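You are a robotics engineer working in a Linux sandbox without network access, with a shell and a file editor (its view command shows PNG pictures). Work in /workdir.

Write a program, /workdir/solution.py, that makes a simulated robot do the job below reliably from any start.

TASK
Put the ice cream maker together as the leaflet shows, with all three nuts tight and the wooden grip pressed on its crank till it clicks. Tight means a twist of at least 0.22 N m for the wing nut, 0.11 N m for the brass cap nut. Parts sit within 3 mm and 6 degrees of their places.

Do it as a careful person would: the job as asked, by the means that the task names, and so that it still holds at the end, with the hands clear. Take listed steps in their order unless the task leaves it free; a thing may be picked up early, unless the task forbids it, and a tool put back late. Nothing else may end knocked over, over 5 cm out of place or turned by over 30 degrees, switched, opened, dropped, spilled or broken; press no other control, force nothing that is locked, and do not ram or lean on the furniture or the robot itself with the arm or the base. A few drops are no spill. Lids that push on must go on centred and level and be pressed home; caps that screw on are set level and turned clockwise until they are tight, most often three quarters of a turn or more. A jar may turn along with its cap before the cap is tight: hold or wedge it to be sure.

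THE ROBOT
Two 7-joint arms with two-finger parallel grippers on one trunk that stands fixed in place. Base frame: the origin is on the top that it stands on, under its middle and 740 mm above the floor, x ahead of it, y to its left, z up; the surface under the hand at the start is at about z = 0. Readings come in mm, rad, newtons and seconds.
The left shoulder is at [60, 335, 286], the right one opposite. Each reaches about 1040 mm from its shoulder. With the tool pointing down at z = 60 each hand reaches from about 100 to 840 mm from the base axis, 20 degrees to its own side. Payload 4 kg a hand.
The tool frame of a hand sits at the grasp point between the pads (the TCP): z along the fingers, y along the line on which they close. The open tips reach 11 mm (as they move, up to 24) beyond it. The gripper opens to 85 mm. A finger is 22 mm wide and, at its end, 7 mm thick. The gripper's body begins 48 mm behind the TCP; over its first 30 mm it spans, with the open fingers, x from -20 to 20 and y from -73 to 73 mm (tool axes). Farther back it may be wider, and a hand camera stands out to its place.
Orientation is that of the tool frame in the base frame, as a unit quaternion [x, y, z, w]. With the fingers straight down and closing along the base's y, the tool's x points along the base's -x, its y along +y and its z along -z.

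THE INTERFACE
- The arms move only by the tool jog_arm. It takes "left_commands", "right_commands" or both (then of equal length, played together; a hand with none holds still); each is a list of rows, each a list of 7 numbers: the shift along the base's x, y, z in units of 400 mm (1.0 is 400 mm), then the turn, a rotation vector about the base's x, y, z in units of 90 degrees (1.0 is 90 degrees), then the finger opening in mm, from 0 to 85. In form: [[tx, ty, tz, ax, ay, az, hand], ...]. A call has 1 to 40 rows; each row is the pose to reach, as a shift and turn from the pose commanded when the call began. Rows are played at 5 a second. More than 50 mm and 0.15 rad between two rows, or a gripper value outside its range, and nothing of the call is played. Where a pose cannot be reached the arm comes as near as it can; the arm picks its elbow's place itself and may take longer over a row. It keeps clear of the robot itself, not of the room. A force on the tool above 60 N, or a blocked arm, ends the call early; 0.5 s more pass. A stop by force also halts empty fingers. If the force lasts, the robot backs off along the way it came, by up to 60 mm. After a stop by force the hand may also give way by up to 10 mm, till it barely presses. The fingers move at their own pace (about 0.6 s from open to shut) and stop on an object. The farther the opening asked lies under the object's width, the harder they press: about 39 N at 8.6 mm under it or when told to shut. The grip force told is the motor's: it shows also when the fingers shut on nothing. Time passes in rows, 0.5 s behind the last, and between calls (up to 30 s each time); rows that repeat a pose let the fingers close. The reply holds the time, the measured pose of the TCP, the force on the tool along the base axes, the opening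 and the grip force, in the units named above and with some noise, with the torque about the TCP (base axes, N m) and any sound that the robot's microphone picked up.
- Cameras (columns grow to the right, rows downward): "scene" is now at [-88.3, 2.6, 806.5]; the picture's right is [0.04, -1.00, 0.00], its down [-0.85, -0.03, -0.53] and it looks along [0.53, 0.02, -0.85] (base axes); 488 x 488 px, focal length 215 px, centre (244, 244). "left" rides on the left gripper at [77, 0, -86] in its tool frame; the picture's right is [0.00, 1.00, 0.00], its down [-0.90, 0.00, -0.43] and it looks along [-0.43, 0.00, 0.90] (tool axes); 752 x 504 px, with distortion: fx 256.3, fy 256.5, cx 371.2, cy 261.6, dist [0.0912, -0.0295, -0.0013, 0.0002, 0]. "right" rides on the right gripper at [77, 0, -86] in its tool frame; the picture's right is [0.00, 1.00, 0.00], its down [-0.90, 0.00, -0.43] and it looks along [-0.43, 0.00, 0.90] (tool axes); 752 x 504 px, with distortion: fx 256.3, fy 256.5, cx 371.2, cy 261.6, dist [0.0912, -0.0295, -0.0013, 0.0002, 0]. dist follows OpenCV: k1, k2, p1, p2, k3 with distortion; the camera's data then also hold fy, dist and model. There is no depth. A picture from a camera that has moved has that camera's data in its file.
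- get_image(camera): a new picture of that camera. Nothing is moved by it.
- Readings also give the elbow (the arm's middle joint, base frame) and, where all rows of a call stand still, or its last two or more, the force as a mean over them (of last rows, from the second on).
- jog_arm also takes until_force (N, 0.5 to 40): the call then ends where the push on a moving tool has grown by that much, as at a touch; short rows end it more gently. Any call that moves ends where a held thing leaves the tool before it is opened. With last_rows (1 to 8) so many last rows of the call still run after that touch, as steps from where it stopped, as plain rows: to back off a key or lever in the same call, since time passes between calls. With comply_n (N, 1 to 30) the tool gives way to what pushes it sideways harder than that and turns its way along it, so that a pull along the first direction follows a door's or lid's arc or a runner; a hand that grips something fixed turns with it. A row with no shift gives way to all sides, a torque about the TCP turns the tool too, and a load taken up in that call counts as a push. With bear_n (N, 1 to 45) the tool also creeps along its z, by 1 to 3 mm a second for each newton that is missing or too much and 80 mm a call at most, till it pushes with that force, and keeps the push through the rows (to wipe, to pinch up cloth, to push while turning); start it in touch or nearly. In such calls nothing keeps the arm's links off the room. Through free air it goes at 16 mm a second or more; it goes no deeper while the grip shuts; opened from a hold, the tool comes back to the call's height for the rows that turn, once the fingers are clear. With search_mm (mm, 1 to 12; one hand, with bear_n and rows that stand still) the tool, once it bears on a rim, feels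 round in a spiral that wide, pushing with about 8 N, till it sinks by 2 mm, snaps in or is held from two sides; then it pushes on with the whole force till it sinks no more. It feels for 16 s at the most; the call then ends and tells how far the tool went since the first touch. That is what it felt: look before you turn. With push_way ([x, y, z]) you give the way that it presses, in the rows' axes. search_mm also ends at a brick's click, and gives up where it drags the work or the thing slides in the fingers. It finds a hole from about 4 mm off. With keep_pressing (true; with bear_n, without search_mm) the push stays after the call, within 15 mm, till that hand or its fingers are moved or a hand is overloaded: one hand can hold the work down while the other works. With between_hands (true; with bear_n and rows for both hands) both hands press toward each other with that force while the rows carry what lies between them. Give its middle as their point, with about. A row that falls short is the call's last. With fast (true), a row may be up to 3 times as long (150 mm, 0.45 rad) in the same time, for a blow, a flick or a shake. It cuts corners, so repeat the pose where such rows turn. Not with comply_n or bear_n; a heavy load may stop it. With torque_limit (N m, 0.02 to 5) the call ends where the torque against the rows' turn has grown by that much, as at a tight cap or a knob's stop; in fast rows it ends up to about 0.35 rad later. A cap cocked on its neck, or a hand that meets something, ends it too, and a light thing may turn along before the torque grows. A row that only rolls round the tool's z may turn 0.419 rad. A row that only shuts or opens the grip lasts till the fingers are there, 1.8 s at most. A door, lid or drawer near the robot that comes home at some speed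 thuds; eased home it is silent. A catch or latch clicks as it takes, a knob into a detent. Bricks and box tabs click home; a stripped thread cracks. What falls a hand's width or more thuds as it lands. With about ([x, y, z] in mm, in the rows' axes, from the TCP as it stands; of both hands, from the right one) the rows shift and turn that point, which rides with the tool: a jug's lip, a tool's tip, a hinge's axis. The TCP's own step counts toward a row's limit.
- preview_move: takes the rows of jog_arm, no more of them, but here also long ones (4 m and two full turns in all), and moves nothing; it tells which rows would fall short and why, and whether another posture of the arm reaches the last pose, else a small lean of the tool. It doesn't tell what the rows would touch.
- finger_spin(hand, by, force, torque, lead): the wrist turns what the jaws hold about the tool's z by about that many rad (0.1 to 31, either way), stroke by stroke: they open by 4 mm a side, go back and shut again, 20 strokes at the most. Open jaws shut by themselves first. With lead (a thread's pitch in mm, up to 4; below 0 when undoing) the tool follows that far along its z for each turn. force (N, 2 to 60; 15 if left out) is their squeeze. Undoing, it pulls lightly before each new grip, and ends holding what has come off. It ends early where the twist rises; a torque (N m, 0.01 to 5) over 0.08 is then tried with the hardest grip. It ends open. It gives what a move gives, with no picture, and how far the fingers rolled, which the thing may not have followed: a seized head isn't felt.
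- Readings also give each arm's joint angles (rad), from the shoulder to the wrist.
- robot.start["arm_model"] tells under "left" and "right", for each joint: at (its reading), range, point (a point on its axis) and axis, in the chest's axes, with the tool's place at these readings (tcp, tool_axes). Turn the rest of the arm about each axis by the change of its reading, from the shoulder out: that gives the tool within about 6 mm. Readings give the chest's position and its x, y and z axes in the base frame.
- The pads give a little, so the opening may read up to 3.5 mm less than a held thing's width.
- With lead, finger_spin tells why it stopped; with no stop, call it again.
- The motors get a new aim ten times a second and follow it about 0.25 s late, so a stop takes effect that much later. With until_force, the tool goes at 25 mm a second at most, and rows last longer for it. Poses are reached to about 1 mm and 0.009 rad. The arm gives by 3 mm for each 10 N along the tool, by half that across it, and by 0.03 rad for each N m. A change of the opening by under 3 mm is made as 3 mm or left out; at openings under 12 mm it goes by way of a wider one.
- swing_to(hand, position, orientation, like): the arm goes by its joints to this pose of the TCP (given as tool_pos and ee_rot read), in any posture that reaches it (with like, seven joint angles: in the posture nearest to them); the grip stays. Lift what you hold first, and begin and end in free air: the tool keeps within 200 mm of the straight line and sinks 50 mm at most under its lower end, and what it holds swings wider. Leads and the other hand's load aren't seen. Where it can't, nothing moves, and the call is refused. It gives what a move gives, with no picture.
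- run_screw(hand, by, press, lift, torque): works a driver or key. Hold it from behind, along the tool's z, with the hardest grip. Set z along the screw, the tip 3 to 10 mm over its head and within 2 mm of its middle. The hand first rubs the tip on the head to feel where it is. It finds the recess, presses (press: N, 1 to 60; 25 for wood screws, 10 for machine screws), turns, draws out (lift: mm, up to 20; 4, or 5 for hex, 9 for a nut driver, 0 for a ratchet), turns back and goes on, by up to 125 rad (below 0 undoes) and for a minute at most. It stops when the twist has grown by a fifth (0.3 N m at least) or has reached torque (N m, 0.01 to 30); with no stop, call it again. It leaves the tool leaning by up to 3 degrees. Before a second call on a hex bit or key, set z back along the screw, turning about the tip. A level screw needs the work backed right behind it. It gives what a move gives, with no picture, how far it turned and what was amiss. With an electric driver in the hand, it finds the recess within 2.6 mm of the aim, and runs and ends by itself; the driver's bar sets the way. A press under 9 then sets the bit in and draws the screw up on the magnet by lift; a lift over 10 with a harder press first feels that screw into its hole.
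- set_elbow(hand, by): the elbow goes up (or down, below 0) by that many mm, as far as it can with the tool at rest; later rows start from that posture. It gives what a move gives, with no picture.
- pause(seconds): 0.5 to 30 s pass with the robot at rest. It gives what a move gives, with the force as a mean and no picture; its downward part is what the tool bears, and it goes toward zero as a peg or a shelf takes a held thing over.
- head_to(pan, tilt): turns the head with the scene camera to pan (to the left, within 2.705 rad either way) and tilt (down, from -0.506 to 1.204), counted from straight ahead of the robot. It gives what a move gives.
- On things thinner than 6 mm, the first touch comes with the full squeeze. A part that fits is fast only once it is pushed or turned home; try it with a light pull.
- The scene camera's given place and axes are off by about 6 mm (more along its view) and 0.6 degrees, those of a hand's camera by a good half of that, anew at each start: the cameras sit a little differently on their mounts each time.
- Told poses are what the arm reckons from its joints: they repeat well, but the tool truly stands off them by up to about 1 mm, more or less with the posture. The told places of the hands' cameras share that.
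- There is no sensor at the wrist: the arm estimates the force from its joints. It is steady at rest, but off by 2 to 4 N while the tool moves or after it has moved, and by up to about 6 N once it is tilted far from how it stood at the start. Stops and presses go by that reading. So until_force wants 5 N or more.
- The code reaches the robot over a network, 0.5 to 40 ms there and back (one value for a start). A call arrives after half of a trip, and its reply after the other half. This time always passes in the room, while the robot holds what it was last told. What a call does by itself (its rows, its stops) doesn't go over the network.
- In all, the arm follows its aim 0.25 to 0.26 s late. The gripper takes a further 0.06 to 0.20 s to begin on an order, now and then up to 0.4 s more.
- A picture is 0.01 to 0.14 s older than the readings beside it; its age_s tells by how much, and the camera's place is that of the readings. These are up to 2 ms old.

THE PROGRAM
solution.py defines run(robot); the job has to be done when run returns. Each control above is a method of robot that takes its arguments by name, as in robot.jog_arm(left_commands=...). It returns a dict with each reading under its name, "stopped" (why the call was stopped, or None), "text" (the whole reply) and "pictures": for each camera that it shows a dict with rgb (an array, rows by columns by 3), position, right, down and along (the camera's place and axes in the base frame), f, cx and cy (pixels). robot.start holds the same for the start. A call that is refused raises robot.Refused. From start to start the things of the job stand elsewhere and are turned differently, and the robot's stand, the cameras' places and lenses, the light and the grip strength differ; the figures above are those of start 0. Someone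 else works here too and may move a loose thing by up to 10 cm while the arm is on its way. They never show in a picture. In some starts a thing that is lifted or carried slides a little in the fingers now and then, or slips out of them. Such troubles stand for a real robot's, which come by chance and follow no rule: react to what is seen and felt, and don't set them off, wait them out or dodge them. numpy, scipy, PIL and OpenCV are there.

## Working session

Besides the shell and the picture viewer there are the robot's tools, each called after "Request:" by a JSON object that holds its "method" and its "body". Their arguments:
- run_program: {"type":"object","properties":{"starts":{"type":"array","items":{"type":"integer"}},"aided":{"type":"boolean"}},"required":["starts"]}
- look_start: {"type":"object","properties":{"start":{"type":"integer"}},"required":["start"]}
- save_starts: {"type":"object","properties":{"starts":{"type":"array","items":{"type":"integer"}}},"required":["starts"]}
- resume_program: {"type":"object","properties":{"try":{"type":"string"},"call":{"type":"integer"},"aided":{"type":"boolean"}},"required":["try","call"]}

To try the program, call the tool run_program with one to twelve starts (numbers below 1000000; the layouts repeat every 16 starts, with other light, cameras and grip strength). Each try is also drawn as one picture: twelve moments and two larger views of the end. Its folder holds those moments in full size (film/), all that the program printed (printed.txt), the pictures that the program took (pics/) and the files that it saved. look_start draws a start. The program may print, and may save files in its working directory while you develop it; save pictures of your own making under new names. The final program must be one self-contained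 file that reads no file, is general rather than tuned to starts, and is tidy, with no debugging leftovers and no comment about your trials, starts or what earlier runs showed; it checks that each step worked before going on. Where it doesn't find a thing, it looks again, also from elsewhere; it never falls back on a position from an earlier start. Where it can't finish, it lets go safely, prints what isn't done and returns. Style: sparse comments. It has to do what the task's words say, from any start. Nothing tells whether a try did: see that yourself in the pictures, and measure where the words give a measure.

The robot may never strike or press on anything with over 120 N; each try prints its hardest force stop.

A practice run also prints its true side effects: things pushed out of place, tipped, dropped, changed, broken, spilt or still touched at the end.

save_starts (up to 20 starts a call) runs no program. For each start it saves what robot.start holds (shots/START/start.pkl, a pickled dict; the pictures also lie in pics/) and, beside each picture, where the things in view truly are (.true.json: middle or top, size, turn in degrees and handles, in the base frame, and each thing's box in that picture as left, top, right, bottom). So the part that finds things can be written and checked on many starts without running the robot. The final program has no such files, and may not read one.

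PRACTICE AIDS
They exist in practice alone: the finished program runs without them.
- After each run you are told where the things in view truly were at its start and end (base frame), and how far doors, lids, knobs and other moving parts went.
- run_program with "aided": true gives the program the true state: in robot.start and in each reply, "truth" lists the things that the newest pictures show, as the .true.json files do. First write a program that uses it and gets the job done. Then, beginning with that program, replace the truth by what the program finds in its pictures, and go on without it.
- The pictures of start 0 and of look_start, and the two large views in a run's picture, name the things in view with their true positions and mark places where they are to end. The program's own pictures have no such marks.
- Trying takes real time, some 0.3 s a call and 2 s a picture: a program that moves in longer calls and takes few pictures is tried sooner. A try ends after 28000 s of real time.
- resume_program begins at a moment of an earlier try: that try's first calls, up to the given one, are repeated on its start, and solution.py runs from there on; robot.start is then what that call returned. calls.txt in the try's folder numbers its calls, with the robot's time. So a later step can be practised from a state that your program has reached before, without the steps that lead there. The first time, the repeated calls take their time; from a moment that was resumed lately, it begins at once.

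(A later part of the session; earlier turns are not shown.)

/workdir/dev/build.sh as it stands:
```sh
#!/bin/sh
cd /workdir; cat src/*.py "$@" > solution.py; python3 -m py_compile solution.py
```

```bash
cd /workdir && cat src/e_parts.py dev/offline.py dev/job.py dev/harness.py dev/drop.py
```

```text
# ---------------------------------------------------------------- the parts
# Each has its z along its axis, upwards as assembled, and its origin at its underside.

STUD_X, STUD_TOP, RIM_Z, LUG_Z = 110.0, 207.0, 160.0, 180.0


def both_sides(*solids):
    return [s * [k, 1, 1] for s in solids for k in (1, -1)]


def plate(corners, half):
    return np.array([(x, y, z) for x, z in corners for y in (-half, half)], float)


PAIL = Shape([lathe((84, 0), (100, RIM_Z), sides=48),
              *both_sides(box(94, 124, -16, 16, 166, LUG_Z),
                          lathe((4, LUG_Z), (4, STUD_TOP), sides=16, at=(STUD_X, 0)))],
             [ring(88, RIM_Z, 48)])
CAN = Shape([lathe((50, 0), (50, 145), sides=48)], [ring(47.8, 145, 48)])
DASHER = Shape([lathe((1.5, 0), (3.5, 3), (3.5, 10), sides=12), lathe((5, 10), (5, 184.5), sides=16),
                box(-3.8, 3.8, -3.8, 3.8, 184.5, 196.5),
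                lathe((2.8, 196.5), (2.8, 207), sides=12),
                *[box(-43, 43, -1.5, 1.5, z - 3, z + 3) for z in (13.5, 48.3, 83.3)],
                *[box(-2, 2, -38, 38, z - 3, z + 3) for z in (14, 115.7)],
                *[box(-2.7, 2.7, y - 3.5, y + 3.5, 12, 119) for y in (-40.5, 40.5)]])
LID = Shape([lathe((47.3, 0), (47.3, 8), sides=48), lathe((53, 8), (53, 11), sides=48), lathe((14.5, 11), (14.5, 26))],
            [ring(5.5, 26)])
FRAME = Shape([box(-102, 102, -11, 11, 0, 10), lathe((17.5, 0), (17.5, 22)),
               *both_sides(lathe((15, 0), (15, 11), at=(STUD_X, 0)))],
              [ring(5.5, 22), *both_sides(ring(4.6, 11, at=(STUD_X, 0)))])
WING_NUT = Shape([lathe((8.5, 0), (8.5, 15), sides=24),
                  *both_sides(plate([(8, 2.5), (10.5, 2.8), (19.4, 16.3), (18, 24), (11.2, 23), (8, 15.5)], 1.7))],
                 [ring(4, 15, 16)], [ring(4, 0, 16)])
CRANK = Shape([box(-11, 11, -11, 11, 0, 12), box(11, 75, -8, 8, 0, 8), lathe((4, 8), (4, 33), (3, 36), sides=16, at=(65, 0))],
              [np.array([(4.3, 4.3, 12), (-4.3, 4.3, 12), (-4.3, -4.3, 12), (4.3, -4.3, 12)])])
CAP_NUT = Shape([lathe((11.85, 0), (11.85, 14), (11.5, 16.2), (6.3, 19.1), (0.1, 20.5))],
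                [ring(11.5, 16.2)], [ring(3.6, 0, 16)])
GRIP = Shape([lathe((10, 0), (10, 30)), lathe(*[(13.3 * np.cos(a), 38 + 13.3 * np.sin(a)) for a in np.arange(-48, 54, 14.4) * DEG])],
             [ring(8, 48.6)], [ring(4.5, 0, 16)])
SLAB = box(-120, 120, -150, 150, 0, 8)
LABEL = np.array([(-42, -149, 8), (42, -149, 8), (42, -136, 8), (-42, -136, 8)], float)
CAN_BOARD = Shape([SLAB, lathe((40, 8), (40, 19), at=(0, -74))], [LABEL])
FRAME_BOARD = Shape([SLAB, box(-114, -61, -76, -64, 8, 18), box(-114, -61, 64, 76, 8, 18)], [LABEL])
LEAFLET = Shape([np.r_[box(-210, 210, -96, -94, 0, 1), box(-210, 210, 54, 56, 264, 265)],
                 box(-210, 210, -94, 96, 0, 2)])

# The robot's column and the posts of its arms.
STAND = Shape([lathe((44, 0), (44, 85), sides=16), box(-135, 74, -25, 25, 80, 110),
               rod(np.array([0, 0, 120]), np.array([-110, 0, 700]), 22),
               *[lathe((47, 0), (47, 160), (55, 260), (55, 335), sides=16, at=(60, y)) for y in (-330, 330)]])


def staves(profile, count):
    """A hollow wall as convex pieces."""
    rings = np.array([ring(r, z, count) for r, z in profile])
    return [np.r_[rings[:, k - 1], rings[:, k]] for k in range(count)]


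def leaning(tilt, side=90):
    """The upward direction in a thing that leans by tilt degrees, with that side of it raised."""
    return level(side * DEG) * np.sin(tilt * DEG) + EZ * np.cos(tilt * DEG)


class Pinch(NamedTuple):
    """A place for the fingers: they close along way on point, which lies depth behind their tips."""
    point: np.ndarray
    way: np.ndarray
    width: float
    depth: float
    cost: float = 0.0


def all_round(height, width, depth, cost=0.0, radius=0.0):
    return [Pinch(height * EZ + radius * way, way, width, depth, cost)
            for way in ring(1, 0, 24)[:24 if radius else 12]]


class Kind:
    """A sort of thing.

    paint: points within it, by colour. rests: its upward directions when it lies about, the
    usual ones first. folds: how many turns about its axis look alike, 0 for a round thing.
    floor: the usual height of what it lies on. bulk: its shape with its hollows.
    end_paints: replace paint while its top or its underside is up, for flanks that then mirror the table.
    snug: the snugness that is asked of a fit, for a thing whose colour says little.
    """

    def __init__(self, name, shape, paint, rests=([EZ],), folds=0, floor=4.0, bulk=None, pinches=(),
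                 end_paints=None, snug=0.0):
        self.name, self.shape, self.rests, self.folds, self.floor, self.snug = name, shape, rests, folds, floor, snug
        self.bulk, self.pinches, self.paint, self.end_paints = bulk or shape, pinches, paint, end_paints or [paint] * 2
        self.radius = norm(shape.points - shape.middle).max()

    def painted(self, T):
        paint = self.paint if -0.4 < T[2, 2] < 0.9 else self.end_paints[int(T[2, 2] < 0)]
        return {colour: apply(T, points) for colour, points in paint.items()}

    def skin(self):
        return surface(self.shape.solids, np.clip(self.radius / 8, 4, 10))

    def balls_at(self, T, radius=1.0):
        return np.c_[apply(T, self.skin), np.full(len(self.skin), radius)]

    def lowest(self, T):
        return (T[..., 2, :3] @ self.shape.points.T).min(-1) + T[..., 2, 3]

    def likes(self, rest, upward):
        """The rest, turned about the thing's axis as far as it looks alike, nearest to upward."""
        if self.folds == 0:
            return unit(upward * [1, 1, 0] + 1e-9 * EX) * norm(rest[:2]) + rest[2] * EZ
        return rest * [-1, -1, 1] if self.folds == 2 and rest[:2] @ upward[:2] < 0 else rest

    def nearest(self, rests, upward):
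        return max((self.likes(rest, upward) for rest in rests), key=lambda rest: rest @ upward)

    def resting(self, upward, yaw, floor):
        """The pose in which it lies on that level with its middle over the origin."""
        T = pose(R=turn(yaw * EZ) @ axes(upward, EX if abs(upward[0]) < 0.9 else EY).T)
        return shifted(T, [*-apply(T, self.shape.middle)[:2], floor - self.lowest(T)])

    def yaws(self, upward, step):
        folds = self.folds if upward[2] ** 2 > 0.9999 else 1
        return np.linspace(0, 2 * np.pi / folds, round(2 * np.pi / folds / step), False) if folds else [0.0]

    def twin(self, T, like):
        """Of the poses that look just like T, the one nearest to like."""
        R = T[:3, :3].T @ like[:3, :3]
        yaw = np.arctan2(R[1, 0] - R[0, 1], R[0, 0] + R[1, 1])
        return T @ upright(0, yaw - wrap(yaw, 2 * np.pi / self.folds) if self.folds else yaw)

    def grasps(self):
        """Tool poses in the thing's frame, each with its pinch."""
        poses, pinches, small = [], [], self.radius < 35
        rests = np.array([rest * [k, k, 1] for rest in sum(self.rests, []) for k in (1, -1)])
        for pinch, flip in itertools.product(self.pinches, (1, -1)):
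            y = unit(pinch.way) * flip
            ways = turn(np.outer(np.arange(24) * 15 * DEG, y)) @ (EY if y[2] else EZ)
            ways = np.r_[ways, rests[np.abs(rests @ y) < 0.01]]
            balls = np.concatenate([hand_balls(round(pinch.width) + play) for play in ((3, 9) if small else (9,))])
            for z in -unit(np.unique(ways.round(3), axis=0)):
                R = axes(z, np.cross(y, z))
                for aside in (0, -3.5, 3.5, -6.5, 6.5) if small and z[2] > -0.99 else (0,):
                    G = pose(pinch.point + R @ [aside, 0, pinch.depth - tip_reach(pinch.width)], R)
                    if not self.bulk.meets(apply(G, balls[:, :3]), balls[:, 3]):
                        poses.append(G)
                        pinches.append(pinch._replace(cost=pinch.cost + 0.03 * abs(aside)))
        return np.array(poses), pinches


def on_axis(*heights):
    return np.outer(heights, EZ)


pail_kind = Kind(
    "pail", PAIL,
    {"pail": np.r_[ring(94, RIM_Z, 12), ring(60, 130, 4)], "red": grid([-118, -104, 104, 118], [-9, 9], [176])},
    folds=2, floor=0,
    bulk=Shape(staves([(72, 0), (85, 0), (88, RIM_Z), (101, RIM_Z)], 16) + PAIL.solids[1:]
               + both_sides(plate([(90, 85), (99, 85), (116, 166), (98, 166)], 16))))
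leaflet_kind = Kind(
    "leaflet", LEAFLET,
    {"paper": [(x, -96 + 0.57 * z, z) for x, z in grid(np.arange(-200, 201, 80), [10, 90, 170, 255])],
     "table": np.r_[grid(np.arange(-200, 201, 100), [-110, 110], [0]), grid([-224, 224], [-90, 0, 90], [0])]},
    folds=1, floor=0, bulk=Shape([LEAFLET.points]))
board_paint = {"board": grid(np.arange(-112, 113, 56), np.arange(-130, 141, 54), [8]),
               "paper": grid([-36, 36], [-142], [8])}
board_kinds = [Kind("board", shape, board_paint, folds=1, floor=0) for shape in (CAN_BOARD, FRAME_BOARD)]
can_kind = Kind(
    "can", CAN, {"steel": np.r_[ring(43, 145, 12), ring(22, 145, 4)]}, ([EZ, leaning(8)], [leaning(90)]),
    bulk=Shape(staves([(47.8, 0), (50, 0), (47.8, 145), (50, 145)], 16)), pinches=all_round(135, 2.5, 12, radius=49))
dasher_kind = Kind(
    "dasher", DASHER,
    {"steel": np.r_[on_axis(*range(10, 200, 20)), grid([-36, 36], [0], [13.5, 48.3, 83.3])],
     "beech": grid([0], [-41, 41], [25, 50, 75, 105])},
    ([leaning(90, 45), leaning(90, 135)], [leaning(tilt, side) for tilt in (80, 102) for side in (45, 135)],
     [leaning(tilt, side) for tilt in (15, 30, 45, 62) for side in (0, 45, 90, 135)]),
    folds=2, pinches=all_round(136, 10, 12) + all_round(152, 10, 12, 0.4) + all_round(167, 10, 13, 1.2))
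lid_kind = Kind(
    "lid", LID, {"bright": np.r_[ring(46, 10, 12), ring(28, 10, 6)]}, ([EZ], [leaning(8), leaning(160), -EZ]),
    pinches=all_round(19, 29, 6.5) + all_round(21, 29, 4.5, 0.5))
frame_kind = Kind(
    "frame", FRAME, {"red": np.r_[grid([-119, -90, -60, -30, 30, 60, 90, 119], [-5, 5], [8]), ring(12, 20, 4)]},
    ([EZ, leaning(6, 0)], [leaning(90), leaning(174, 0)]), folds=2, floor=12,
    pinches=[Pinch(13 * EZ, EY, 35, 9), *all_round(17, 35, 5, 0.6), Pinch(22 * EZ, EX, 35, 8, 2.0)])
crank_kind = Kind(
    "crank", CRANK, {"dark": np.r_[grid([-8, 8], [-8, 8], [10]), grid([20, 35, 50, 71], [-4, 4], [6])]},
    ([EZ], [leaning(90, 90), leaning(90, -90), leaning(160, 0)]), folds=1, floor=8,
    pinches=[Pinch(7 * EZ, EY, 22, 5), Pinch(np.array([30, 0, 5]), EY, 16, 3.5, 0.8),
             Pinch(np.array([65, 0, 22]), EX, 8, 5, 2.0)])
cap_kind = Kind(
    "cap nut", CAP_NUT, {"brass": np.r_[ring(7, 10, 6), on_axis(14)]}, ([EZ, leaning(90), -EZ],),
    pinches=all_round(10, 23.5, 6.5) + all_round(9, 23.5, 2.5, 2.0)[::3])
grip_kind = Kind(
    "grip", GRIP, {"beech": np.r_[ring(6, 5, 3), ring(6, 20, 3), ring(8, 38, 4), on_axis(44)]},
    ([leaning(85), leaning(72), leaning(99), EZ],), snug=0.45,
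    pinches=all_round(38, 26.5, 7) + all_round(12, 20.6, 6))
wing_points = [(-15, 0, 18), (15, 0, 18), (-10, 0, 10), (10, 0, 10), (0, 0, 4), (0, 0, 11)]
wing_kind = Kind(
    "wing nut", WING_NUT, {"steel": wing_points},
    ([leaning(90), leaning(127), EZ], [leaning(90, side) for side in (70, 80, 100, 110)]), folds=2, snug=0.35,
    end_paints=[{"steel": np.r_[ring(6.2, 15, 6), grid([-14.5, 14.5], [0], [23.5])]}, {"dull": wing_points}],
    pinches=[Pinch(9 * EZ, EY, 17, 6.5), Pinch(17 * EZ, EX, 38.5, 4.5),
             *[Pinch(17 * EZ, level(a * DEG), 38, 4.5 + abs(a) / 6.8, 2.0) for a in (-10, 10, -20, 20)],
             *[Pinch(np.array([0, y, 7.5]), EZ, 15, 2.7, 1.0) for y in (-5.5, 5.5)]])


# ---------------------------------------------------------------- their places in the machine
# The pail's frame has its x along the studs and its y towards the label.

CAN_Z, FOOT_Z, LID_Z, FRAME_Z, CRANK_Z, SHAFT_TOP = 16.0, 19.5, 153.0, 181.0, 204.0, 226.5
PIN_X, PIN_FOOT, PIN_TOP = 65.0, 8.0, 36.0
STUD_END, SHAFT_END, PIN_END = 3.2, 2.0, 2.7
CRANK_YAW = 90 * DEG


class Seat(NamedTuple):
    """Where a part may go, from how high it is lowered, and which grasps will do for that."""
    places: np.ndarray
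    rise: float
    allows: object


class Thread(NamedTuple):
    """The heights of a nut when set on and when home, and how it is turned."""
    start: float
    home: float
    pitch: float
    squeeze: float
    torque: float


def all_ways(place, count=24, first=0.0):
    return np.array([upright(place, first + k * 2 * np.pi / count) for k in range(count)])


def from_above(degrees, suits=lambda grasp, pinch: True):
    return lambda grasp, pinch: -grasp[2, 2] > np.cos(degrees * DEG) and suits(grasp, pinch)


THREADS = {wing_kind: Thread(200.6, 193.0, 1.25, 30, 0.4), cap_kind: Thread(222.0, 216.0, 1.0, 15, 0.2)}
SEATS = {
    can_kind: Seat(all_ways(CAN_Z * EZ), 205, from_above(20)),
    dasher_kind: Seat(all_ways(FOOT_Z * EZ, 4, CRANK_YAW), 200,
                      from_above(65, lambda grasp, pinch: grasp[2, 0] < 0.01)),
    lid_kind: Seat(all_ways(LID_Z * EZ), 95, from_above(10)),
    frame_kind: Seat(all_ways(FRAME_Z * EZ, 2), 65, from_above(20)),
    wing_kind: Seat(np.concatenate([all_ways([x, 0, THREADS[wing_kind].start]) for x in (STUD_X, -STUD_X)]), 35,
                    from_above(1, lambda grasp, pinch: pinch.way[1] == 1)),
    crank_kind: Seat(all_ways(CRANK_Z * EZ, 1, CRANK_YAW), 45, from_above(1, lambda grasp, pinch: pinch.point[0] == 0)),
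    cap_kind: Seat(all_ways(THREADS[cap_kind].start * EZ), 35, from_above(1)),
    grip_kind: Seat(all_ways([0, PIN_X, CRANK_Z + PIN_FOOT]), 50, from_above(1, lambda grasp, pinch: pinch.point[2] > 30)),
}
exec(open('/workdir/dev/lib.py').read())
TRUE = {'pail': 'ice cream pail', 'can': 'cream can', 'dasher': 'dasher', 'lid': 'can lid', 'frame': 'cross frame', 'crank': 'crank arm', 'cap nut': 'brass cap nut', 'grip': 'crank grip', 'wing nut': 'wing nut', 'board': 'ice cream parts board', 'leaflet': 'ice cream maker leaflet'}
class Fake:
    class Refused(Exception): pass
def rundir(i): return glob.glob(f'/workdir/runs/01[45]_start{16 + i % 16}')[0]
def offline(i, cls=None, tag='examined', run=None):
    state = pickle.load(open((run or rundir(i)) + f'/state_{tag}.pkl', 'rb'))
    r = Fake(); r.start = {**pickle.load(open(f'/workdir/shots/{16 + i % 16}/start.pkl', 'rb')), **state['start']}
    job = (cls or Cell)(r); job.table, job.calibrated = state['table'], True
    for t, x in zip(job.things, state['things']): t.T, t.built_in = x
    for h, x in zip(job.hands, state['hands']):
        h.told_mount, h.mount, h.tint = x[:3]; T = h.arm.forward(h.home[None])[0][0]
        job.reply.update({h.side + '_tool_pos': T[:3, 3], h.side + '_ee_rot': Rotation.from_matrix(T[:3, :3]).as_quat(), h.side + '_joint angles': h.home})
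    return job
def run_views(c, run, upto=None):
    """views of the survey, from the run's pictures"""
    out = []; scene = None
    for f in sorted(glob.glob(run + '/pics/*.png')):
        side = f[:-4].split('_')[-1]
        if f.split('/')[-1].startswith('000'): continue
        p = json.load(open(f[:-3] + 'json')); p['rgb'] = cv2.imread(f)[..., ::-1].copy()
        if side == 'scene':
            scene = View(p, told_camera(p), robot=[(STAND, np.eye(4))] + [h.as_obstacle() for h in c.hands]); scene.tint = table_tint([scene]); break
        out.append(c.hands[side == 'right'].view_of(p))
    return out, scene
def vload(run, name):
    z = pickle.load(open(glob.glob(f'/workdir/runs/{run}/{name}*.pkl')[0], 'rb'))
    return View(z[0], z[1], z[2], z[5], [(STAND, np.eye(4))], z[3]), z[4]

def _located(r, c, t, v, *a):
    if t.T is not None: snap(v, [(t.kind.shape, t.T)], 'loc_' + t.kind.name); return fmt(t.T) + ' sup %.2f like %.2f' % (support(t.kind.shape, t.T, [v], c.occluders(t)), likeness(t.kind, t.T, [v], c.occluders(t)))
watch(Fitter, 'locate', _located)
watch(Fitter, 'find_pail', lambda r, c, v: (snap(v, [(PAIL, c.pail.T)], 'pail'), fmt(c.pail.T))[1])
watch(globals(), 'pin_top', lambda r, v, p, radius, w: (snap(v, [(Shape([lathe((radius + 1.5, -0.1), (radius + 1.5, 0))]), pose(r))], 'pin'), '%s from %s eye %s' % (r, r - p, v.eye - r))[1])
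watch(Fitter, 'feed', lambda r, c, h, *a: 'held at ' + fmt(h.part))
watch(Job, 'free')
watch(Fitter, 'bracing', lambda r, c: '%s %s' % (r[0].side, r[1] / DEG))
def truths(*names):
    if 'truth' in PX.start:
        log('   TRUTH', [(t['name'].split()[-1], *t['centre'], t.get('yaw'), t.get('tilt')) for t in PX.get_image(camera='scene')['truth'] if t['centre'][2] > 60 and 'leaflet' not in t['name'] and 'toaster' not in t['name']])
def yaws(tag):
    if 'truth' in PX.start:
        seen = {t['name'].split()[-2]+t['name'].split()[-1] if ' ' in t['name'] else t['name']: (t['yaw'], t['tilt']) for cam in ('scene', 'left', 'right') for t in PX.get_image(camera=cam)['truth'] if t['name'] in ('dasher', 'crank arm', 'brass cap nut', 'cross frame')}
        log('   YAWS', tag, seen)
watch(Fitter, "screw", lambda r, c, h, n, **k: yaws('screwed') if n is c.cap else '')
watch(Fitter, 'locate_crank', lambda r, c, v: yaws('before'))
def run(robot):
    c = make(Job, robot); first = 0 if TAG0 is None else 1 + int(TAG0[1:]) if TAG0[0] == 's' and TAG0[1:].isdigit() else 1
    if TAG0 in ('survey', 'examined') and c.pail.T[1, 1] < 0: c.pail.T = c.pail.T @ upright(0, np.pi)
    steps = c.steps(); manage = c.manage
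    def managed(name, step):
        k = [s[0] for s in steps].index(name); log('=====', k, name)
        def logged():
            try: step()
            except Trouble as e: log('!!!!! TROUBLE', e); raise
            except Exception: log('!!!!! CRASH', traceback.format_exc()[-900:]); raise
        r = manage(name, logged); truths(); k == 8 and yaws('after'); save_state(c, 's%d' % k)
        return r
    c.manage = managed; c.steps = lambda: steps[first:globals().get('LAST', 10) + 1]
    try: c.assemble()
    except Exception: log(traceback.format_exc()[-900:]); print(traceback.format_exc()[-300:])
    import resource; log('END cpu %.0f mem %.0f' % (time.process_time(), resource.getrusage(resource.RUSAGE_SELF).ru_maxrss / 1024))


# ================= dev harness
import base64, pickle, time, traceback
np.set_printoptions(precision=1, suppress=True, linewidth=220)
LOG = open('log.txt', 'w')
class Proxy:
    def __init__(s, robot): s.r, s.start, s.Refused, s.n, s.t = robot, robot.start, robot.Refused, CALL0, 0
    def __getattr__(s, name):
        def call(**kw):
            try: o = getattr(s.r, name)(**kw)
            except s.Refused as e: log('REFUSED', name, e); raise
            if name == 'swing_to' and (o['stopped'] or np.abs(np.array(kw['like']) - o[kw['hand'] + '_joint angles']).max() > 0.3): log('SWING', o[kw['hand'] + '_joint angles'], np.round(kw['like'], 2).tolist(), np.round(kw['position']))
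            s.n += 1; s.t = o.get('time', s.t)
            extra = {k: v for k, v in o.items() if not any(x in k for x in ('tool_pos', 'ee_rot', 'wrist_force', '_moment', '_width', 'grasp_force', 'joint', 'elbow', 'chest', 'head', 'truth', 'pictures', 'text', 'time', 'stopped', 'mean force', 'taken', 'stops so far'))}
            if name not in ('get_image', 'preview_move') and (extra or o['stopped'] or len(kw) > 1 and name == 'jog_arm'):
                h = kw.get('hand') or ('left' if 'left_commands' in kw else 'right')
                log('    ', name, h[0], {k: v for k, v in kw.items() if 'commands' not in k and k not in ('position', 'orientation', 'like', 'hand')}, o[h + '_tool_pos'], 'F', o[h + '_wrist_force'], 'Mz', o[h + '_moment'][2], 'w', o[h + '_width'], np.array(o[h + '_joint angles']) if name == 'finger_spin' else '', (o['stopped'] or '').replace('stopped in ', '').replace('the commanded pose now lies on the row', '')[:110], extra or '')
            return o
        return call
def log(*a):
    print('%3d %4.0fs' % (PX.n, PX.t), *a, file=LOG, flush=True)
def fmt(x):
    if isinstance(x, Thing): return x.kind.name
    if isinstance(x, Kind): return x.name
    if isinstance(x, Hand): return x.side
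    if isinstance(x, np.ndarray) and x.shape == (4, 4): return '%s z%s yaw %.1f' % (x[:3, 3], np.array2string(x[:3, 2], precision=3), heading(x[:3, 0]) / DEG)
    if isinstance(x, (float, np.floating)): return '%.2f' % x
    if isinstance(x, (list, tuple)): return '(' + ', '.join(fmt(y) for y in x) + ')' if len(x) < 3 and not any(isinstance(y, View) for y in x) else '[%d]' % len(x)
    if isinstance(x, (bool, np.bool_, int, str)) or x is None: return str(x)
    return '.'
def watch(owner, name, after=None):
    f = owner[name] if isinstance(owner, dict) else getattr(owner, name)
    def g(*a, **k):
        t = time.process_time()
        try: r = f(*a, **k)
        except Trouble as e: log(name, 'TROUBLE', e); raise
        t = time.process_time() - t
        log(name, *[fmt(x) for x in a if isinstance(x, (Thing, Kind))], '->', fmt(r), after(r, *a) or '' if after else '', '(%.1fs)' % t if t > 1.5 else '')
        return r
    if isinstance(owner, dict): owner[name] = g
    else: setattr(owner, name, g)
def snap(view, items, name):
    c = view.project(apply(items[0][1], items[0][0].middle)); half = int(np.clip(view.f[0] * norm(items[0][0].points - items[0][0].middle).max() / norm(apply(items[0][1], items[0][0].middle) - view.eye) * 1.3 + 25, 60, 300)); s = 260 / half
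    M = np.array([[s, 0, 260 - s * c[0]], [0, s, 260 - s * c[1]]]); im = cv2.warpAffine(view.rgb[..., ::-1], M, (520, 520), flags=cv2.INTER_CUBIC)
    for k, (shape, T) in enumerate(items):
        for u in view.contour(shape, T, step=max(1, 7 / s))[1] @ M[:, :2].T + M[:, 2]:
            cv2.circle(im, tuple((u * 16).astype(int).tolist()), 16, [(255, 255, 0), (255, 0, 255), (0, 255, 255)][k % 3], -1, cv2.LINE_AA, 4)
    cv2.imwrite('v%03d_%s.jpg' % (PX.n, name.replace(' ', '')), im)
    pickle.dump((view.picture, view.camera, view.tool, view.tint, [T for _, T in items], getattr(view, 'width', 85)), open('v%03d_%s.pkl' % (PX.n, name.replace(' ', '')), 'wb'))
TRUE = {'pail': 'ice cream pail', 'can': 'cream can', 'dasher': 'dasher', 'lid': 'can lid', 'frame': 'cross frame', 'crank': 'crank arm', 'cap nut': 'brass cap nut', 'grip': 'crank grip', 'wing nut': 'wing nut'}
def truth(name, cam='scene'):
    if 'truth' in PX.start:
        log('   TRUTH', name, [(t['centre'], t['yaw'], t['tilt'], t['foot_top_z']) for t in PX.get_image(camera=cam)['truth'] if t['name'] == TRUE[name]])
def save_state(job, tag):
    state = dict(things=[(t.T, t.built_in) for t in job.things], table=job.table, hands=[(h.told_mount, h.mount, h.tint, h.opening, None if h.held is None else job.things.index(h.held), h.hold, getattr(h, 'pinch', None) and tuple(h.pinch)) for h in job.hands], start={k: START[k] for k in ('arm_model', 'chest position', 'pictures')}, call=PX.n)
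    state['start']['pictures'] = {k: {a: b for a, b in v.items() if a != 'rgb'} for k, v in state['start']['pictures'].items()}
    pickle.dump(state, open('state_%s.pkl' % tag, 'wb')); log('STATE', tag, 'call', PX.n)
def make(cls, robot):
    global PX, START
    PX = Proxy(robot); START = PX.start
    if STATE is None: return cls(PX)
    state = pickle.loads(base64.b64decode(STATE)); START = PX.start = {**PX.start, **state['start']}
    for k in HANDS: START['pictures'][k]['rgb'] = np.zeros((504, 752, 3), np.uint8)
    job = cls(PX); job.table, job.calibrated = state['table'], True
    for t, x in zip(job.things, state['things']): t.T, t.built_in = x
    for h, x in zip(job.hands, state['hands']):
        h.told_mount, h.mount, h.tint, h.opening, k, h.hold, p = x; h.held = None if k is None else job.things[k]; h.release_opening = p[2] + 20 if p else 85; h.pinch = p and Pinch(*p)
    return job

def _studied(r, c, t, views):
    if t.T is not None: snap(views[-1], [(t.kind.shape, t.T)], t.kind.name); return fmt(t.T) + ' like ' + ' '.join('%.2f' % likeness(t.kind, t.T, [v], c.occluders(t)) for v in views[-3:])
watch(Cell, 'study', _studied)
watch(Cell, 'survey')
watch(Hand, 'route', None) if 0 else None
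def _held(r, c, h):
    snap(r, [(h.held.kind.shape, r.tool @ h.hold)], 'hold_' + h.held.kind.name)
    return '%s pinch at %s axis %s w %.1f sup %.2f' % (h.held.kind.name, apply(h.hold, h.pinch.point), np.array2string(h.hold[:3, 2], precision=3), h.width, support(h.held.kind.shape, r.tool @ h.hold, [r]))
watch(Carrier, 'check_hold', _held)
def _planned(p, c, t, *a, **k):
    if p is None: return 'BLOCKED'
    A = t.T @ p.grasp
    return '%s cost %.1f lean %.0f/%.0f pinch %s w%.0f at %s %s' % (p.hand.side, p.cost, between(A[:3, 2], -EZ) / DEG, np.arcsin(A[2, 1]) / DEG, p.pinch.point, p.pinch.width, apply(inverse(p.grasp), p.pinch.point), 'final' if p.goals is None else fmt(p.goals[0]))
watch(Planner, 'plan', _planned)
watch(Carrier, 'pick')
watch(Carrier, 'close_in', lambda r, c, h, t, v: 'low %.1f' % (t.kind.lowest(t.T) - c.floors(t.middle[None])[0]))
watch(Planner, 'push_plan', lambda r, c, t: r and '%s from %s by %s lean %.0f' % (r[0].side, r[2][:3, 3], (r[3] - r[2])[:3, 3], lean_of(r[2])))
def lean_of(G): return between(G[:3, 2], -EZ) / DEG
def around(T): return np.array([T @ upright(0, a) for a in np.arange(24) * 15 * DEG])
def pic(h, name, items=None):
    v = h.look()
    if items: snap(v, items, name)
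    else: cv2.imwrite('v%03d_%s.jpg' % (PX.n, name), v.rgb[..., ::-1])
    return v

_pick = Carrier.pick; _dropped = set(); _rng = None
def _dropping(c, thing, plan, views):
    global _rng
    ok = _pick(c, thing, plan, views); k = thing.kind.name; h = plan.hand
    if _rng is None: _rng = np.random.default_rng(int(abs(START['left_tool_pos'][0]) * 10)); _dropped.update(_rng.choice(['can', 'dasher', 'lid', 'frame', 'wing nut', 'grip'], 3, replace=False).tolist())
    if ok and k not in _dropped:
        _dropped.add(k); tilt = {'cap nut': 60, 'crank': 45, 'can': 5, 'frame': 15}.get(k, 20) * DEG
        for _ in range(20):
            a = _rng.uniform(0, 7) if k != 'crank' else heading(h.part[:3, 0]) + np.pi * _rng.integers(2)
            T = turned(up(h.tool, _rng.uniform(20, 110)), level(a) * tilt, h.tool[:3, 3] + 60 * EZ)
            if h.arm.follow(h.q, T) is not None and h.line_clear(h.tool, T, c.obstacles(), 10): h.line(T); break
        log('DROP', k, fmt(h.part)); h.rows([(0 * EZ, 0 * EZ, min(h.width + 30, 85))] * 3); h.rows([(0 * EZ, 0 * EZ, 0)] * 3); truth(k, h.side)
    return ok
Carrier.pick = _dropping
```

```bash
cd /workdir && sh dev/build.sh && head -40 runs/059_start138/log.txt | cut -c1-220; cat /tmp/t6.py; cat dev/tsurvey.py; cat dev/both.sh
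```

```text
  0    0s ===== 0 finding the parts
 43  155s SWING [0.733, -0.026, -0.323, 1.806, 0.126, 1.464, -2.229] [1.08, -0.03, 0.0, 1.82, 0.14, 1.47, -2.26] [220. 120. 335.]
 74  230s survey TROUBLE the grip is not to be found
 74  230s !!!!! TROUBLE the grip is not to be found
 74  230s free -> None  
 74  230s free -> None  
 77  249s study pail -> [1] [ 311.6 -168.3    0.2] z[-0.     0.002  1.   ] yaw -44.5 like 0.83 
 80  252s study pail -> [2] [ 311.1 -167.9    0.1] z[ 0.001 -0.001  1.   ] yaw -44.8 like 0.84 0.87 
 80  252s locate pail -> True [ 310.4 -166.9    0.6] z[ 0.005 -0.007  1.   ] yaw -44.8 sup 0.95 like 0.86 
 80  252s find_pail -> None [ 310.4 -166.9    0.6] z[ 0.005 -0.007  1.   ] yaw -44.8 
151  450s survey TROUBLE the grip is not to be found
151  450s !!!!! TROUBLE the grip is not to be found
151  450s free -> None  
151  450s free -> None  
154  469s study pail -> [1] [ 311.5 -168.     0.1] z[-0.     0.002  1.   ] yaw -44.5 like 0.82 
157  472s study pail -> [2] [ 310.9 -167.6    0.2] z[ 0.002 -0.001  1.   ] yaw -44.9 like 0.81 0.87 
157  472s locate pail -> True [ 310.2 -166.7    0.6] z[ 0.005 -0.007  1.   ] yaw -44.8 sup 0.95 like 0.87 
157  472s find_pail -> None [ 310.2 -166.7    0.6] z[ 0.005 -0.007  1.   ] yaw -44.8 
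174  506s SWING [0.756, -0.026, -0.305, 1.808, 0.127, 1.463, -2.234] [1.08, -0.03, 0.0, 1.82, 0.14, 1.47, -2.26] [220. 120. 335.]
228  660s survey TROUBLE the grip is not to be found
228  660s !!!!! TROUBLE the grip is not to be found
228  660s free -> None  
228  660s free -> None  
228  660s SWING [-0.152, -0.024, 0.309, 2.019, -0.461, 1.414, -0.972] [-0.47, -0.02, 0.0, 2.01, -0.47, 1.42, -0.96] [ 310. -300.  308.]
231  681s study pail -> [1] [ 311.8 -167.8    0.1] z[-0.001  0.001  1.   ] yaw -44.5 like 0.82 
234  684s study pail -> [2] [ 311.1 -167.8    0.1] z[ 0.001 -0.     1.   ] yaw -44.9 like 0.83 0.87 
234  684s locate pail -> True [ 310.4 -166.9    0.5] z[ 0.004 -0.006  1.   ] yaw -44.8 sup 0.96 like 0.87 
234  684s find_pail -> None [ 310.4 -166.9    0.5] z[ 0.004 -0.006  1.   ] yaw -44.8 
297  876s SWING [0.724, -0.026, -0.339, 1.81, 0.131, 1.461, -2.238] [1.08, -0.03, 0.0, 1.82, 0.14, 1.47, -2.26] [220. 120. 335.]
305  903s survey TROUBLE the grip is not to be found
305  903s !!!!! TROUBLE the grip is not to be found
305  903s free -> None  
305  903s free -> None  
308  924s study pail -> [1] [ 311.7 -168.1    0.1] z[-0.001  0.001  1.   ] yaw -44.5 like 0.83 
311  927s study pail -> [2] [ 310.8 -167.5    0.2] z[ 0.002 -0.002  1.   ] yaw -44.8 like 0.82 0.86 
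311  927s locate pail -> True [ 310.3 -166.6    0.6] z[ 0.004 -0.007  1.   ] yaw -44.8 sup 0.97 like 0.86 
311  927s find_pail -> None [ 310.3 -166.6    0.6] z[ 0.004 -0.007  1.   ] yaw -44.8 
382 1118s survey TROUBLE the grip is not to be found
382 1118s !!!!! TROUBLE the grip is not to be found
382 1118s free -> None  
exec(open('/workdir/dev/offline.py').read())
for n in ():
    v,Ts=vload('057_start123',n); T=pinpoint(wing_kind,Ts[0],[v]); print(n,'col %.2f sup %.2f snug %.2f'%(colour_fit(wing_kind,T,[v]),support(WING_NUT,T,[v]),snugness(WING_NUT,T,[v])))
for run,i in (('057_start123',27),('057_start113',17),('056_start107',27),('056_start103',23)):
    run='/workdir/runs/'+run; c=offline(i,Job,'s0',run); views,scene=run_views(c,run)
    for t in c.things[-4:]: t.T=None
    for t in c.things[-4:]+[Thing(wing_kind),Thing(grip_kind)]:
        t0=time.time(); s=c.seek(t,views)
        if t.T is None: print('  none',t.kind.name); continue
        o=c.occluders(t); vs=best_views(t.kind,t.T,views,o)
        print(run[-3:],t.kind.name,t.middle.round(),'tilt %.0f score %.2f col %.2f snug %.2f %.0fs'%(between(t.T[:3,2],EZ)/DEG,s,colour_fit(t.kind,t.T,vs,o),snugness(t.kind.shape,t.T,vs,o),time.time()-t0))
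exec(open('/workdir/dev/offline.py').read())
for i in map(int, sys.argv[1:]):
    c = offline(i, Job, 'survey'); true = pickle.load(open('/workdir/dev/settled%d.pkl' % (i > 23), 'rb'))[i]
    views, scene = run_views(c, rundir(i))
    for t in c.things: t.T = None
    c.overview = lambda k: (views, scene); c.table = None; t0 = time.time(); out = []
    try: c.survey([])
    except Trouble as e: out.append(str(e))
    for t in c.things:
        if t.T is None: out.append(t.kind.name + ':NONE'); continue
        d, U = min(((norm(apply(U, t.kind.shape.middle) - t.middle), U) for u, U in zip(c.things, true) if u.kind is t.kind), key=lambda x: x[0])
        s = likeness(t.kind, t.T, best_views(t.kind, t.T, views, c.occluders(t)), c.occluders(t))
        out.append('%s %.2f' % (t.kind.name[:4], s) + (' !!%.0f/%.0f' % (d, between(U[:3, 2], t.T[:3, 2]) / DEG) if d > 6 or between(U[:3, 2], t.T[:3, 2]) > 0.25 else ''))
    print(i, '%.0fs' % (time.time() - t0), ' '.join(out), flush=True)
cd /workdir; export OMP_NUM_THREADS=1 OPENBLAS_NUM_THREADS=1; (python3 $1 16 17 18 19 20 21 22 23 > /tmp/a.txt 2>&1 & python3 $1 24 25 26 27 28 29 30 31 > /tmp/b.txt 2>&1; wait); cat /tmp/a.txt /tmp/b.txt
```

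```bash
cd /workdir && cat src/c_view.py
```

```text
# ---------------------------------------------------------------- pictures

NOMINAL_MOUNT = pose([77, 0, -86.5], axes([-0.4297, 0, 0.903], EY))

# Straight stretches of one open finger's outline, in the tool frame: from, to, points on it.
FINGER_EDGES = (
    (6.40, -42.61, 10.72, -6.90, -42.60, 10.62, 5),
    (-10.53, -42.60, 6.67, -10.65, -42.58, -24.95, 8),
    (10.04, -48.03, 8.91, 9.88, -43.36, 9.13, 3),
    (7.25, -55.97, -22.40, 7.14, -55.96, -7.69, 6),
    (7.20, -66.58, -33.27, 7.15, -61.75, -31.46, 4),
    (12.15, -72.15, -55.05, 12.25, -73.70, -42.18, 8),
    (17.10, -30.41, -48.15, 17.26, -21.86, -58.16, 8),
    (10.35, -14.35, -48.63, 10.40, -8.62, -48.66, 5),
    (10.37, -6.88, -48.90, 10.31, -1.30, -50.37, 4),
    (12.20, -69.40, -34.84, 12.13, -67.47, -34.63, 2),
    (12.25, -73.67, -38.92, 12.11, -71.40, -35.52, 3),
    (16.04, -52.84, -35.87, 11.84, -53.77, -28.92, 3),
    (7.99, -22.11, -53.34, 8.91, -17.70, -51.00, 4),
)
USUAL_TINT = np.array([-0.07, -0.16])
HUE_AND_LIGHT = np.c_[1.6 * (np.eye(3) - 1 / 3), np.full(3, 1 / 3)].astype(np.float32)


# Ranges of View.tones, counted from those of the table.
COLOURS = {
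    "table": ((-0.02, 0.02), (-0.02, 0.02), (-0.6, 0.4)),
    "pail": ((-0.25, -0.11), (-0.12, 0.04), (-2.0, 0.1)),
    "red": ((0.55, 1.5), (-0.1, 0.2), (-1.8, 0.0)),
    "steel": ((0.03, 0.11), (0.12, 0.25), (-1.2, 0.8)),
    "dull": ((0.05, 0.13), (0.04, 0.2), (-1.2, 0.1)),
    "bright": ((0.03, 0.09), (0.12, 0.25), (-0.2, 0.8)),
    "dark": ((0.0, 0.12), (0.11, 0.25), (-2.0, -0.5)),
    "brass": ((0.1, 0.5), (-2.0, -0.33), (-1.0, 0.8)),
    "beech": ((0.16, 0.34), (-0.3, -0.16), (-0.4, 0.6)),
    "board": ((0.19, 0.3), (-0.18, 0.0), (-0.6, 0.4)),
    "paper": ((0.06, 0.12), (0.03, 0.09), (-0.1, 0.7)),
}


def sample(image, uv):
    return map_coordinates(image, [uv[..., 1], uv[..., 0]], order=1, mode="nearest")


def told_camera(picture):
    return pose(picture["position"], axes(picture["along"], picture["right"]))


class View:
    """A picture with its camera's pose; for a hand camera also the tool's pose and opening."""

    def __init__(self, picture, camera, tool=None, width=85.0, robot=(), tint=USUAL_TINT):
        self.picture, self.camera, self.tool, self.width = picture, camera, tool, width
        self.robot, self.tint = robot, tint
        self.eye = camera[:3, 3]
        self.rgb = picture["rgb"]
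        self.size = np.array(self.rgb.shape[1::-1])
        self.f = np.array([picture["f"], picture.get("fy", picture["f"])])
        self.centre = np.array([picture["cx"], picture["cy"]]) - 0.5
        self.dist = np.array(picture.get("dist", np.zeros(5)), float)
        self.gripper = None if tool is None else gripper_shape(round(width))
        self.cache = {}

    def project(self, X, camera=None):
        camera = self.camera if camera is None else camera
        c = (X - camera[:3, 3]) @ camera[:3, :3]
        depth = np.maximum(c[..., 2], 1e-3)
        x, y = np.clip(c[..., 0] / depth, -1.8, 1.8), np.clip(c[..., 1] / depth, -1.4, 1.4)
        k1, k2, p1, p2 = self.dist[:4]
        r = x * x + y * y
        g = 1 + k1 * r + k2 * np.minimum(r, 3.2) ** 2
        return self.centre + self.f * np.stack([x * g + 2 * p1 * x * y + p2 * (r + 2 * x * x),
                                                y * g + p1 * (r + 2 * y * y) + 2 * p2 * x * y], -1)

    def rays(self, uv):
        d = (np.asarray(uv, float).reshape(-1, 1, 2) - self.centre) / self.f
        d = cv2.undistortPointsIter(d, np.eye(3), self.dist, None, None, (3, 30, 1e-7))[:, 0]
        return unit(np.c_[d, np.ones(len(d))] @ self.camera[:3, :3].T)

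    def on_plane(self, uv, z):
        d = self.rays(uv)
        return self.eye + d * ((z - self.eye[2]) / np.minimum(d[:, 2], -1e-3))[:, None]

    def inside(self, uv, border=4):
        return np.all((uv > border) & (uv < self.size - 1 - border), -1)

    def cover(self, things):
        """For each pixel, about how far away the nearest of these things is."""
        depth = np.full(self.rgb.shape[:2], np.inf, np.float32)
        patches = []
        for shape, T in things:
            for skin in shape.skins:
                X = apply(T, skin)
                X = X[(X - self.eye) @ self.camera[:3, 2] > 0.3 * norm(X - self.eye)]
                if len(X) > 3:
                    patches.append((norm(X - self.eye).min(), cv2.convexHull(self.project(X).astype(np.int32))))
        for distance, hull in sorted(patches, key=lambda patch: -patch[0]):
            cv2.fillConvexPoly(depth, hull, float(distance))
        return cv2.erode(depth, np.ones((5, 5)))

    def robot_cover(self):
        return self.cover(self.robot)

    def before(self, X, depth):
        """Which points are in the picture and nearer than depth, and their pixels."""
        uv = self.project(X)
        free = self.inside(uv) & ((X - self.eye) @ self.camera[:3, 2] > 15)
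        u, v = np.round(uv[free]).astype(int).T
        free[free] = norm(X[free] - self.eye) < depth[v, u]
        return free, uv

    def shows(self, X, others=()):
        """Which points are in the picture and not hidden by the robot or by other things."""
        free = self.before(X, self.robot_cover)[0]
        blockers = list(others) if self.tool is None else [(self.gripper, self.tool), *others]
        for shape, T in blockers:
            into = inverse(T)
            free[free] = ~shape.hides(apply(into, X[free]), apply(into, self.eye), -0.4)
        return free

    def tones(self):
        """Logarithms of red over green, blue over green, and green."""
        c = np.log(cv2.GaussianBlur(self.rgb.astype(np.float32), (0, 0), 0.8) + 4)
        return np.dstack([c[..., 0] - c[..., 1], c[..., 2] - c[..., 1], c[..., 1]])

    def colour(self, name):
        """How well each pixel fits one of COLOURS."""
        if name not in self.cache:
            some = self.tones[::4, ::4]
            table = some[(norm(some[..., :2] - self.tint) < 0.03) & (some[..., 2] > 4.2), 2]
            light = np.median(table) if len(table) > 500 else 5.1
            tones = self.tones - np.float32([*self.tint, light])
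            low, high = np.float32(COLOURS[name]).T
            low = low - (self.rgb[..., :1] > 247) * np.float32([0.2, 0, 0])
            beyond = np.maximum(np.maximum(low - tones, tones - high), 0) / np.float32([0.035, 0.035, 0.2])
            self.cache[name] = np.exp(-0.5 * np.sum(beyond ** 2, 2))
        return self.cache[name]

    def tensor(self, blur):
        """Products of the colour gradients, with changes of hue counted more than of light."""
        if blur not in self.cache:
            c = cv2.GaussianBlur(self.rgb.astype(np.float32), (0, 0), blur)
            scale = np.hypot(blur, 1) / 8 / (cv2.GaussianBlur(c, (0, 0), 6) + 25)
            gx, gy = (cv2.Sobel(c, -1, i, 1 - i) * scale @ HUE_AND_LIGHT for i in (1, 0))
            self.cache[blur] = np.dstack([(a * b).sum(2) for a, b in ((gx, gx), (gx, gy), (gy, gy))])
        return self.cache[blur]

    def edge(self, uv, n, blur=0.7):
        """Strength of an edge that crosses the normals n at the pixels uv."""
        flat = uv.reshape(-1, uv.shape[-2], 2).astype(np.float32)
        J = cv2.remap(self.tensor(blur), flat, None, cv2.INTER_LINEAR).reshape(*uv.shape[:-1], 3)
        x, y = n[..., 0], n[..., 1]
        across = J[..., 0] * x * x + 2 * J[..., 1] * x * y + J[..., 2] * y * y
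        return np.sqrt(np.maximum(across - 1.5 * (J[..., 0] + J[..., 2] - across), 0))

    def contour(self, shape, T, others=(), step=3.0):
        """The shape's visible edge points (base frame), their pixels and normals there."""
        eye = apply(inverse(T), self.eye)
        X, along = shape.outline(eye, step * norm(eye - shape.points.mean(0)) / self.f[0])
        X, along = apply(T, X), along @ T[:3, :3].T
        free = self.shows(X, others)
        X, along = X[free], along[free]
        uv = self.project(X)
        return X, uv, unit(self.project(X + 0.1 * along) - uv)[:, ::-1] * [1, -1]


def table_tint(views):
    """The table's hue as one camera shows it: the one that has the boards' hue beside it."""
    X = grid(np.arange(100.0, 700, 6), np.arange(-350.0, 350, 6), [0])
    hues = np.concatenate([v.tones[tuple(v.project(X[v.shows(X)]).astype(int).T[::-1])][:, :2] for v in views])
    bins = np.arange(-0.7025, 0.7, 0.005)
    votes = np.histogram2d(*hues.T, [bins, bins])[0]
    boards = np.roll(cv2.GaussianBlur(votes, (0, 0), 7), (-44, 10), (0, 1))
    tints = grid(bins[1:], bins[1:]) - 0.0025
    votes = cv2.GaussianBlur(votes, (0, 0), 3) * np.sqrt(boards + 0.01)
    return tints[(votes.ravel() * np.exp(-(norm(tints - USUAL_TINT) / 0.3) ** 2)).argmax()]


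def finger_mount(views):
    """Where a hand camera sits in the tool frame, from the outline of its open fingers."""
    ends = np.array(FINGER_EDGES)
    X = np.concatenate([np.linspace(e[:3], e[3:6], int(e[6])) for e in ends])
    along = np.repeat(unit(ends[:, 3:6] - ends[:, :3]), ends[:, 6].astype(int), 0)
    X, along = np.r_[X, X * [1, -1, 1]], np.r_[along, along * [-1, 1, -1]]
    grey = np.mean([cv2.cvtColor(v.rgb, cv2.COLOR_RGB2GRAY) for v in views], 0, dtype=np.float32)

    def mount(x):
        return NOMINAL_MOUNT @ pose(x[:3], turn(x[3:6]))

    def pixels(x, points=X):
        return views[0].project(points, mount(x))

    x = np.zeros(7)
    n = unit(pixels(x, X + 0.1 * along) - pixels(x))[:, ::-1] * [1, -1]
    shifts = grid(*[np.arange(-10.0, 10.1)] * 3)
    uv = views[0].project(X - (shifts @ NOMINAL_MOUNT[:3, :3].T)[:, None], NOMINAL_MOUNT)
    soft = cv2.GaussianBlur(np.sqrt(grey), (0, 0), 1.5)
    contrast = np.clip(sample(soft, uv + 2.5 * n) - sample(soft, uv - 2.5 * n), -1, 2)
    x[:3] = shifts[contrast.sum(1).argmax()]
    grey = cv2.GaussianBlur(grey, (0, 0), 0.8)
    for reach in (6, 3, 2):
        uv, s = pixels(x), np.arange(-reach - 1, reach + 1.01, 0.25)
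        line = uv[:, None] + s[:, None] * n[:, None]
        profile = sum(sample(grey, line + k * (n[:, ::-1] * [1, -1])[:, None]) for k in (-1, 0, 1)) / 3
        rise = profile[:, 8:] - profile[:, :-8]
        top = rise.max(1, keepdims=True)
        weight = np.exp((rise - top) / (0.08 * np.abs(top) + 1e-6))
        found = uv + n * (weight @ s[4:-4] / weight.sum(1))[:, None]
        good = (top[:, 0] > np.maximum(12, rise[:, [0, -1]].max(1))) & views[0].inside(uv)

        def misses(y):
            across = (np.sum((pixels(y) - found) * n, 1) + y[6])[good]
            return np.r_[across / 0.3, y[:3] / 4, y[3:6] / 0.006, y[6] / 0.5]

        x = least_squares(misses, x, loss="cauchy", x_scale=[1, 1, 1, 0.01, 0.01, 0.01, 1]).x
    return mount(x)


# ---------------------------------------------------------------- fitting shapes to pictures

EDGE = 0.02


def moved_by(T, x):
    return pose(T[:3, 3] + x[:3], turn(x[3:6]) @ T[:3, :3])


def support(shape, T, views, others=()):
    """The share of the shape's visible outline that lies on edges of the pictures."""
    hits = []
    for view in views:
        X, uv, n = view.contour(shape, T, others)
        if len(X):
            line = uv[:, None] + np.array([-3.0, -0.7, 0, 0.7, 3])[:, None] * n[:, None]
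            e = view.edge(line, n[:, None])
            peak = e[:, 1:4].max(1)
            hits.append(np.clip((peak - e[:, [0, 4]].min(1)) / EDGE, 0, 1))
    hits = np.concatenate(hits) if hits else []
    return float(np.sum(hits) / (len(hits) + 8))


def refine(shape, T, views, prior, others=(), reaches=(6, 4, 3, 2, 1.5)):
    """Moves the pose till the shape's outline lies on the pictures' edges.

    prior(T) gives residuals, in standard deviations, for what else is known of the pose.
    """
    for reach in reaches:
        seen = []
        s = np.arange(-reach - 0.5, reach + 0.51, 0.5)
        for view in views:
            X, uv, n = view.contour(shape, T, others)
            if len(X) < 4:
                continue
            line = uv[:, None] + s[:, None] * n[:, None]
            side = (n[:, ::-1] * [1, -1])[:, None]
            e = sum(view.edge(line + k * side, n[:, None]) for k in (-1.2, 0, 1.2)) / 3
            before, mid, after = e[:, :-2], e[:, 1:-1], e[:, 2:]
            peaks = (mid >= before) & (mid > after) & (mid > 0.35 * EDGE)
            value = peaks * mid / (mid + 2 * EDGE) * np.exp(-(s[1:-1] / reach) ** 2)
            k = (np.arange(len(X)), value.argmax(1))
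            bend = np.minimum(before[k] - 2 * mid[k] + after[k], -1e-9)
            offset = s[1:-1][k[1]] + 0.25 * np.clip((before[k] - after[k]) / bend, -1, 1)
            weight = peaks[k] * np.minimum(mid[k] / (1.5 * EDGE), 1)
            seen.append((view, apply(inverse(T), X), uv + offset[:, None] * n, n, weight))
        if not seen:
            break
        weight = np.concatenate([item[4] for item in seen])

        def misses(x):
            U = moved_by(T, x)
            return np.concatenate([np.sum((v.project(apply(U, X)) - uv) * n, 1)
                                   for v, X, uv, n, _ in seen] + [prior(U)])

        for _ in range(3):
            r = misses(np.zeros(6))
            steps = np.diag([0.05] * 3 + [5e-4] * 3)
            J = np.stack([(misses(d) - r) / d.max() for d in steps], 1)
            w = np.ones(len(r))
            w[:len(weight)] = 0.5 * weight / (1 + (r[:len(weight)] / (0.3 * reach)) ** 2)
            H = J.T @ (J * w[:, None]) + np.diag([0.02] * 3 + [20.0] * 3)
            T = moved_by(T, -np.linalg.solve(H, J.T @ (w * r)))
    return T


def snugness(shape, T, views, others=()):
    """How well the outline keeps to the very ridges of the edges; stricter than support."""
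    values = [0.0]
    for view in views:
        U = refine(shape, T, [view], near(T, np.array([2, 2, 0.2]), 0.02), others, (2, 1.5))
        X, uv, n = view.contour(shape, U, others, 2)
        if len(X):
            e = view.edge(uv[:, None] + np.arange(-3, 3.1)[:, None] * n[:, None], n[:, None])
            values += list((e[:, 3] / (e.max(1) + 0.5 * EDGE)) ** 3)
    return float(np.mean(values))


def slide(shape, T, views, shifts, others=(), blur=1.5):
    """The best of these shifts of the pose, and how well the outline meets edges there."""
    total, count = np.zeros(len(shifts)), 8
    for view in views:
        X, uv, n = view.contour(shape, T, others, step=4.0)
        if len(X):
            e = view.edge(view.project(X + shifts[:, None]), n, blur)
            total += (e / (e + 1.5 * EDGE)).sum(1)
            count += len(X)
    k = total.argmax()
    return total[k] / count, shifted(T, shifts[k])


def spread(radius, step, heights=(0.0,)):
    line = np.arange(-round(radius / step), round(radius / step) + 1) * step
    shifts = grid(line, line, heights)
    return shifts[norm(shifts[:, :2]) <= radius + 0.1]


def near(T0, shift, angle):
    """A prior: within these deviations of T0, along and about the base axes."""
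    return lambda T: np.r_[(T[:3, 3] - T0[:3, 3]) / shift, rotvec_of(T @ inverse(T0)) / angle]
```

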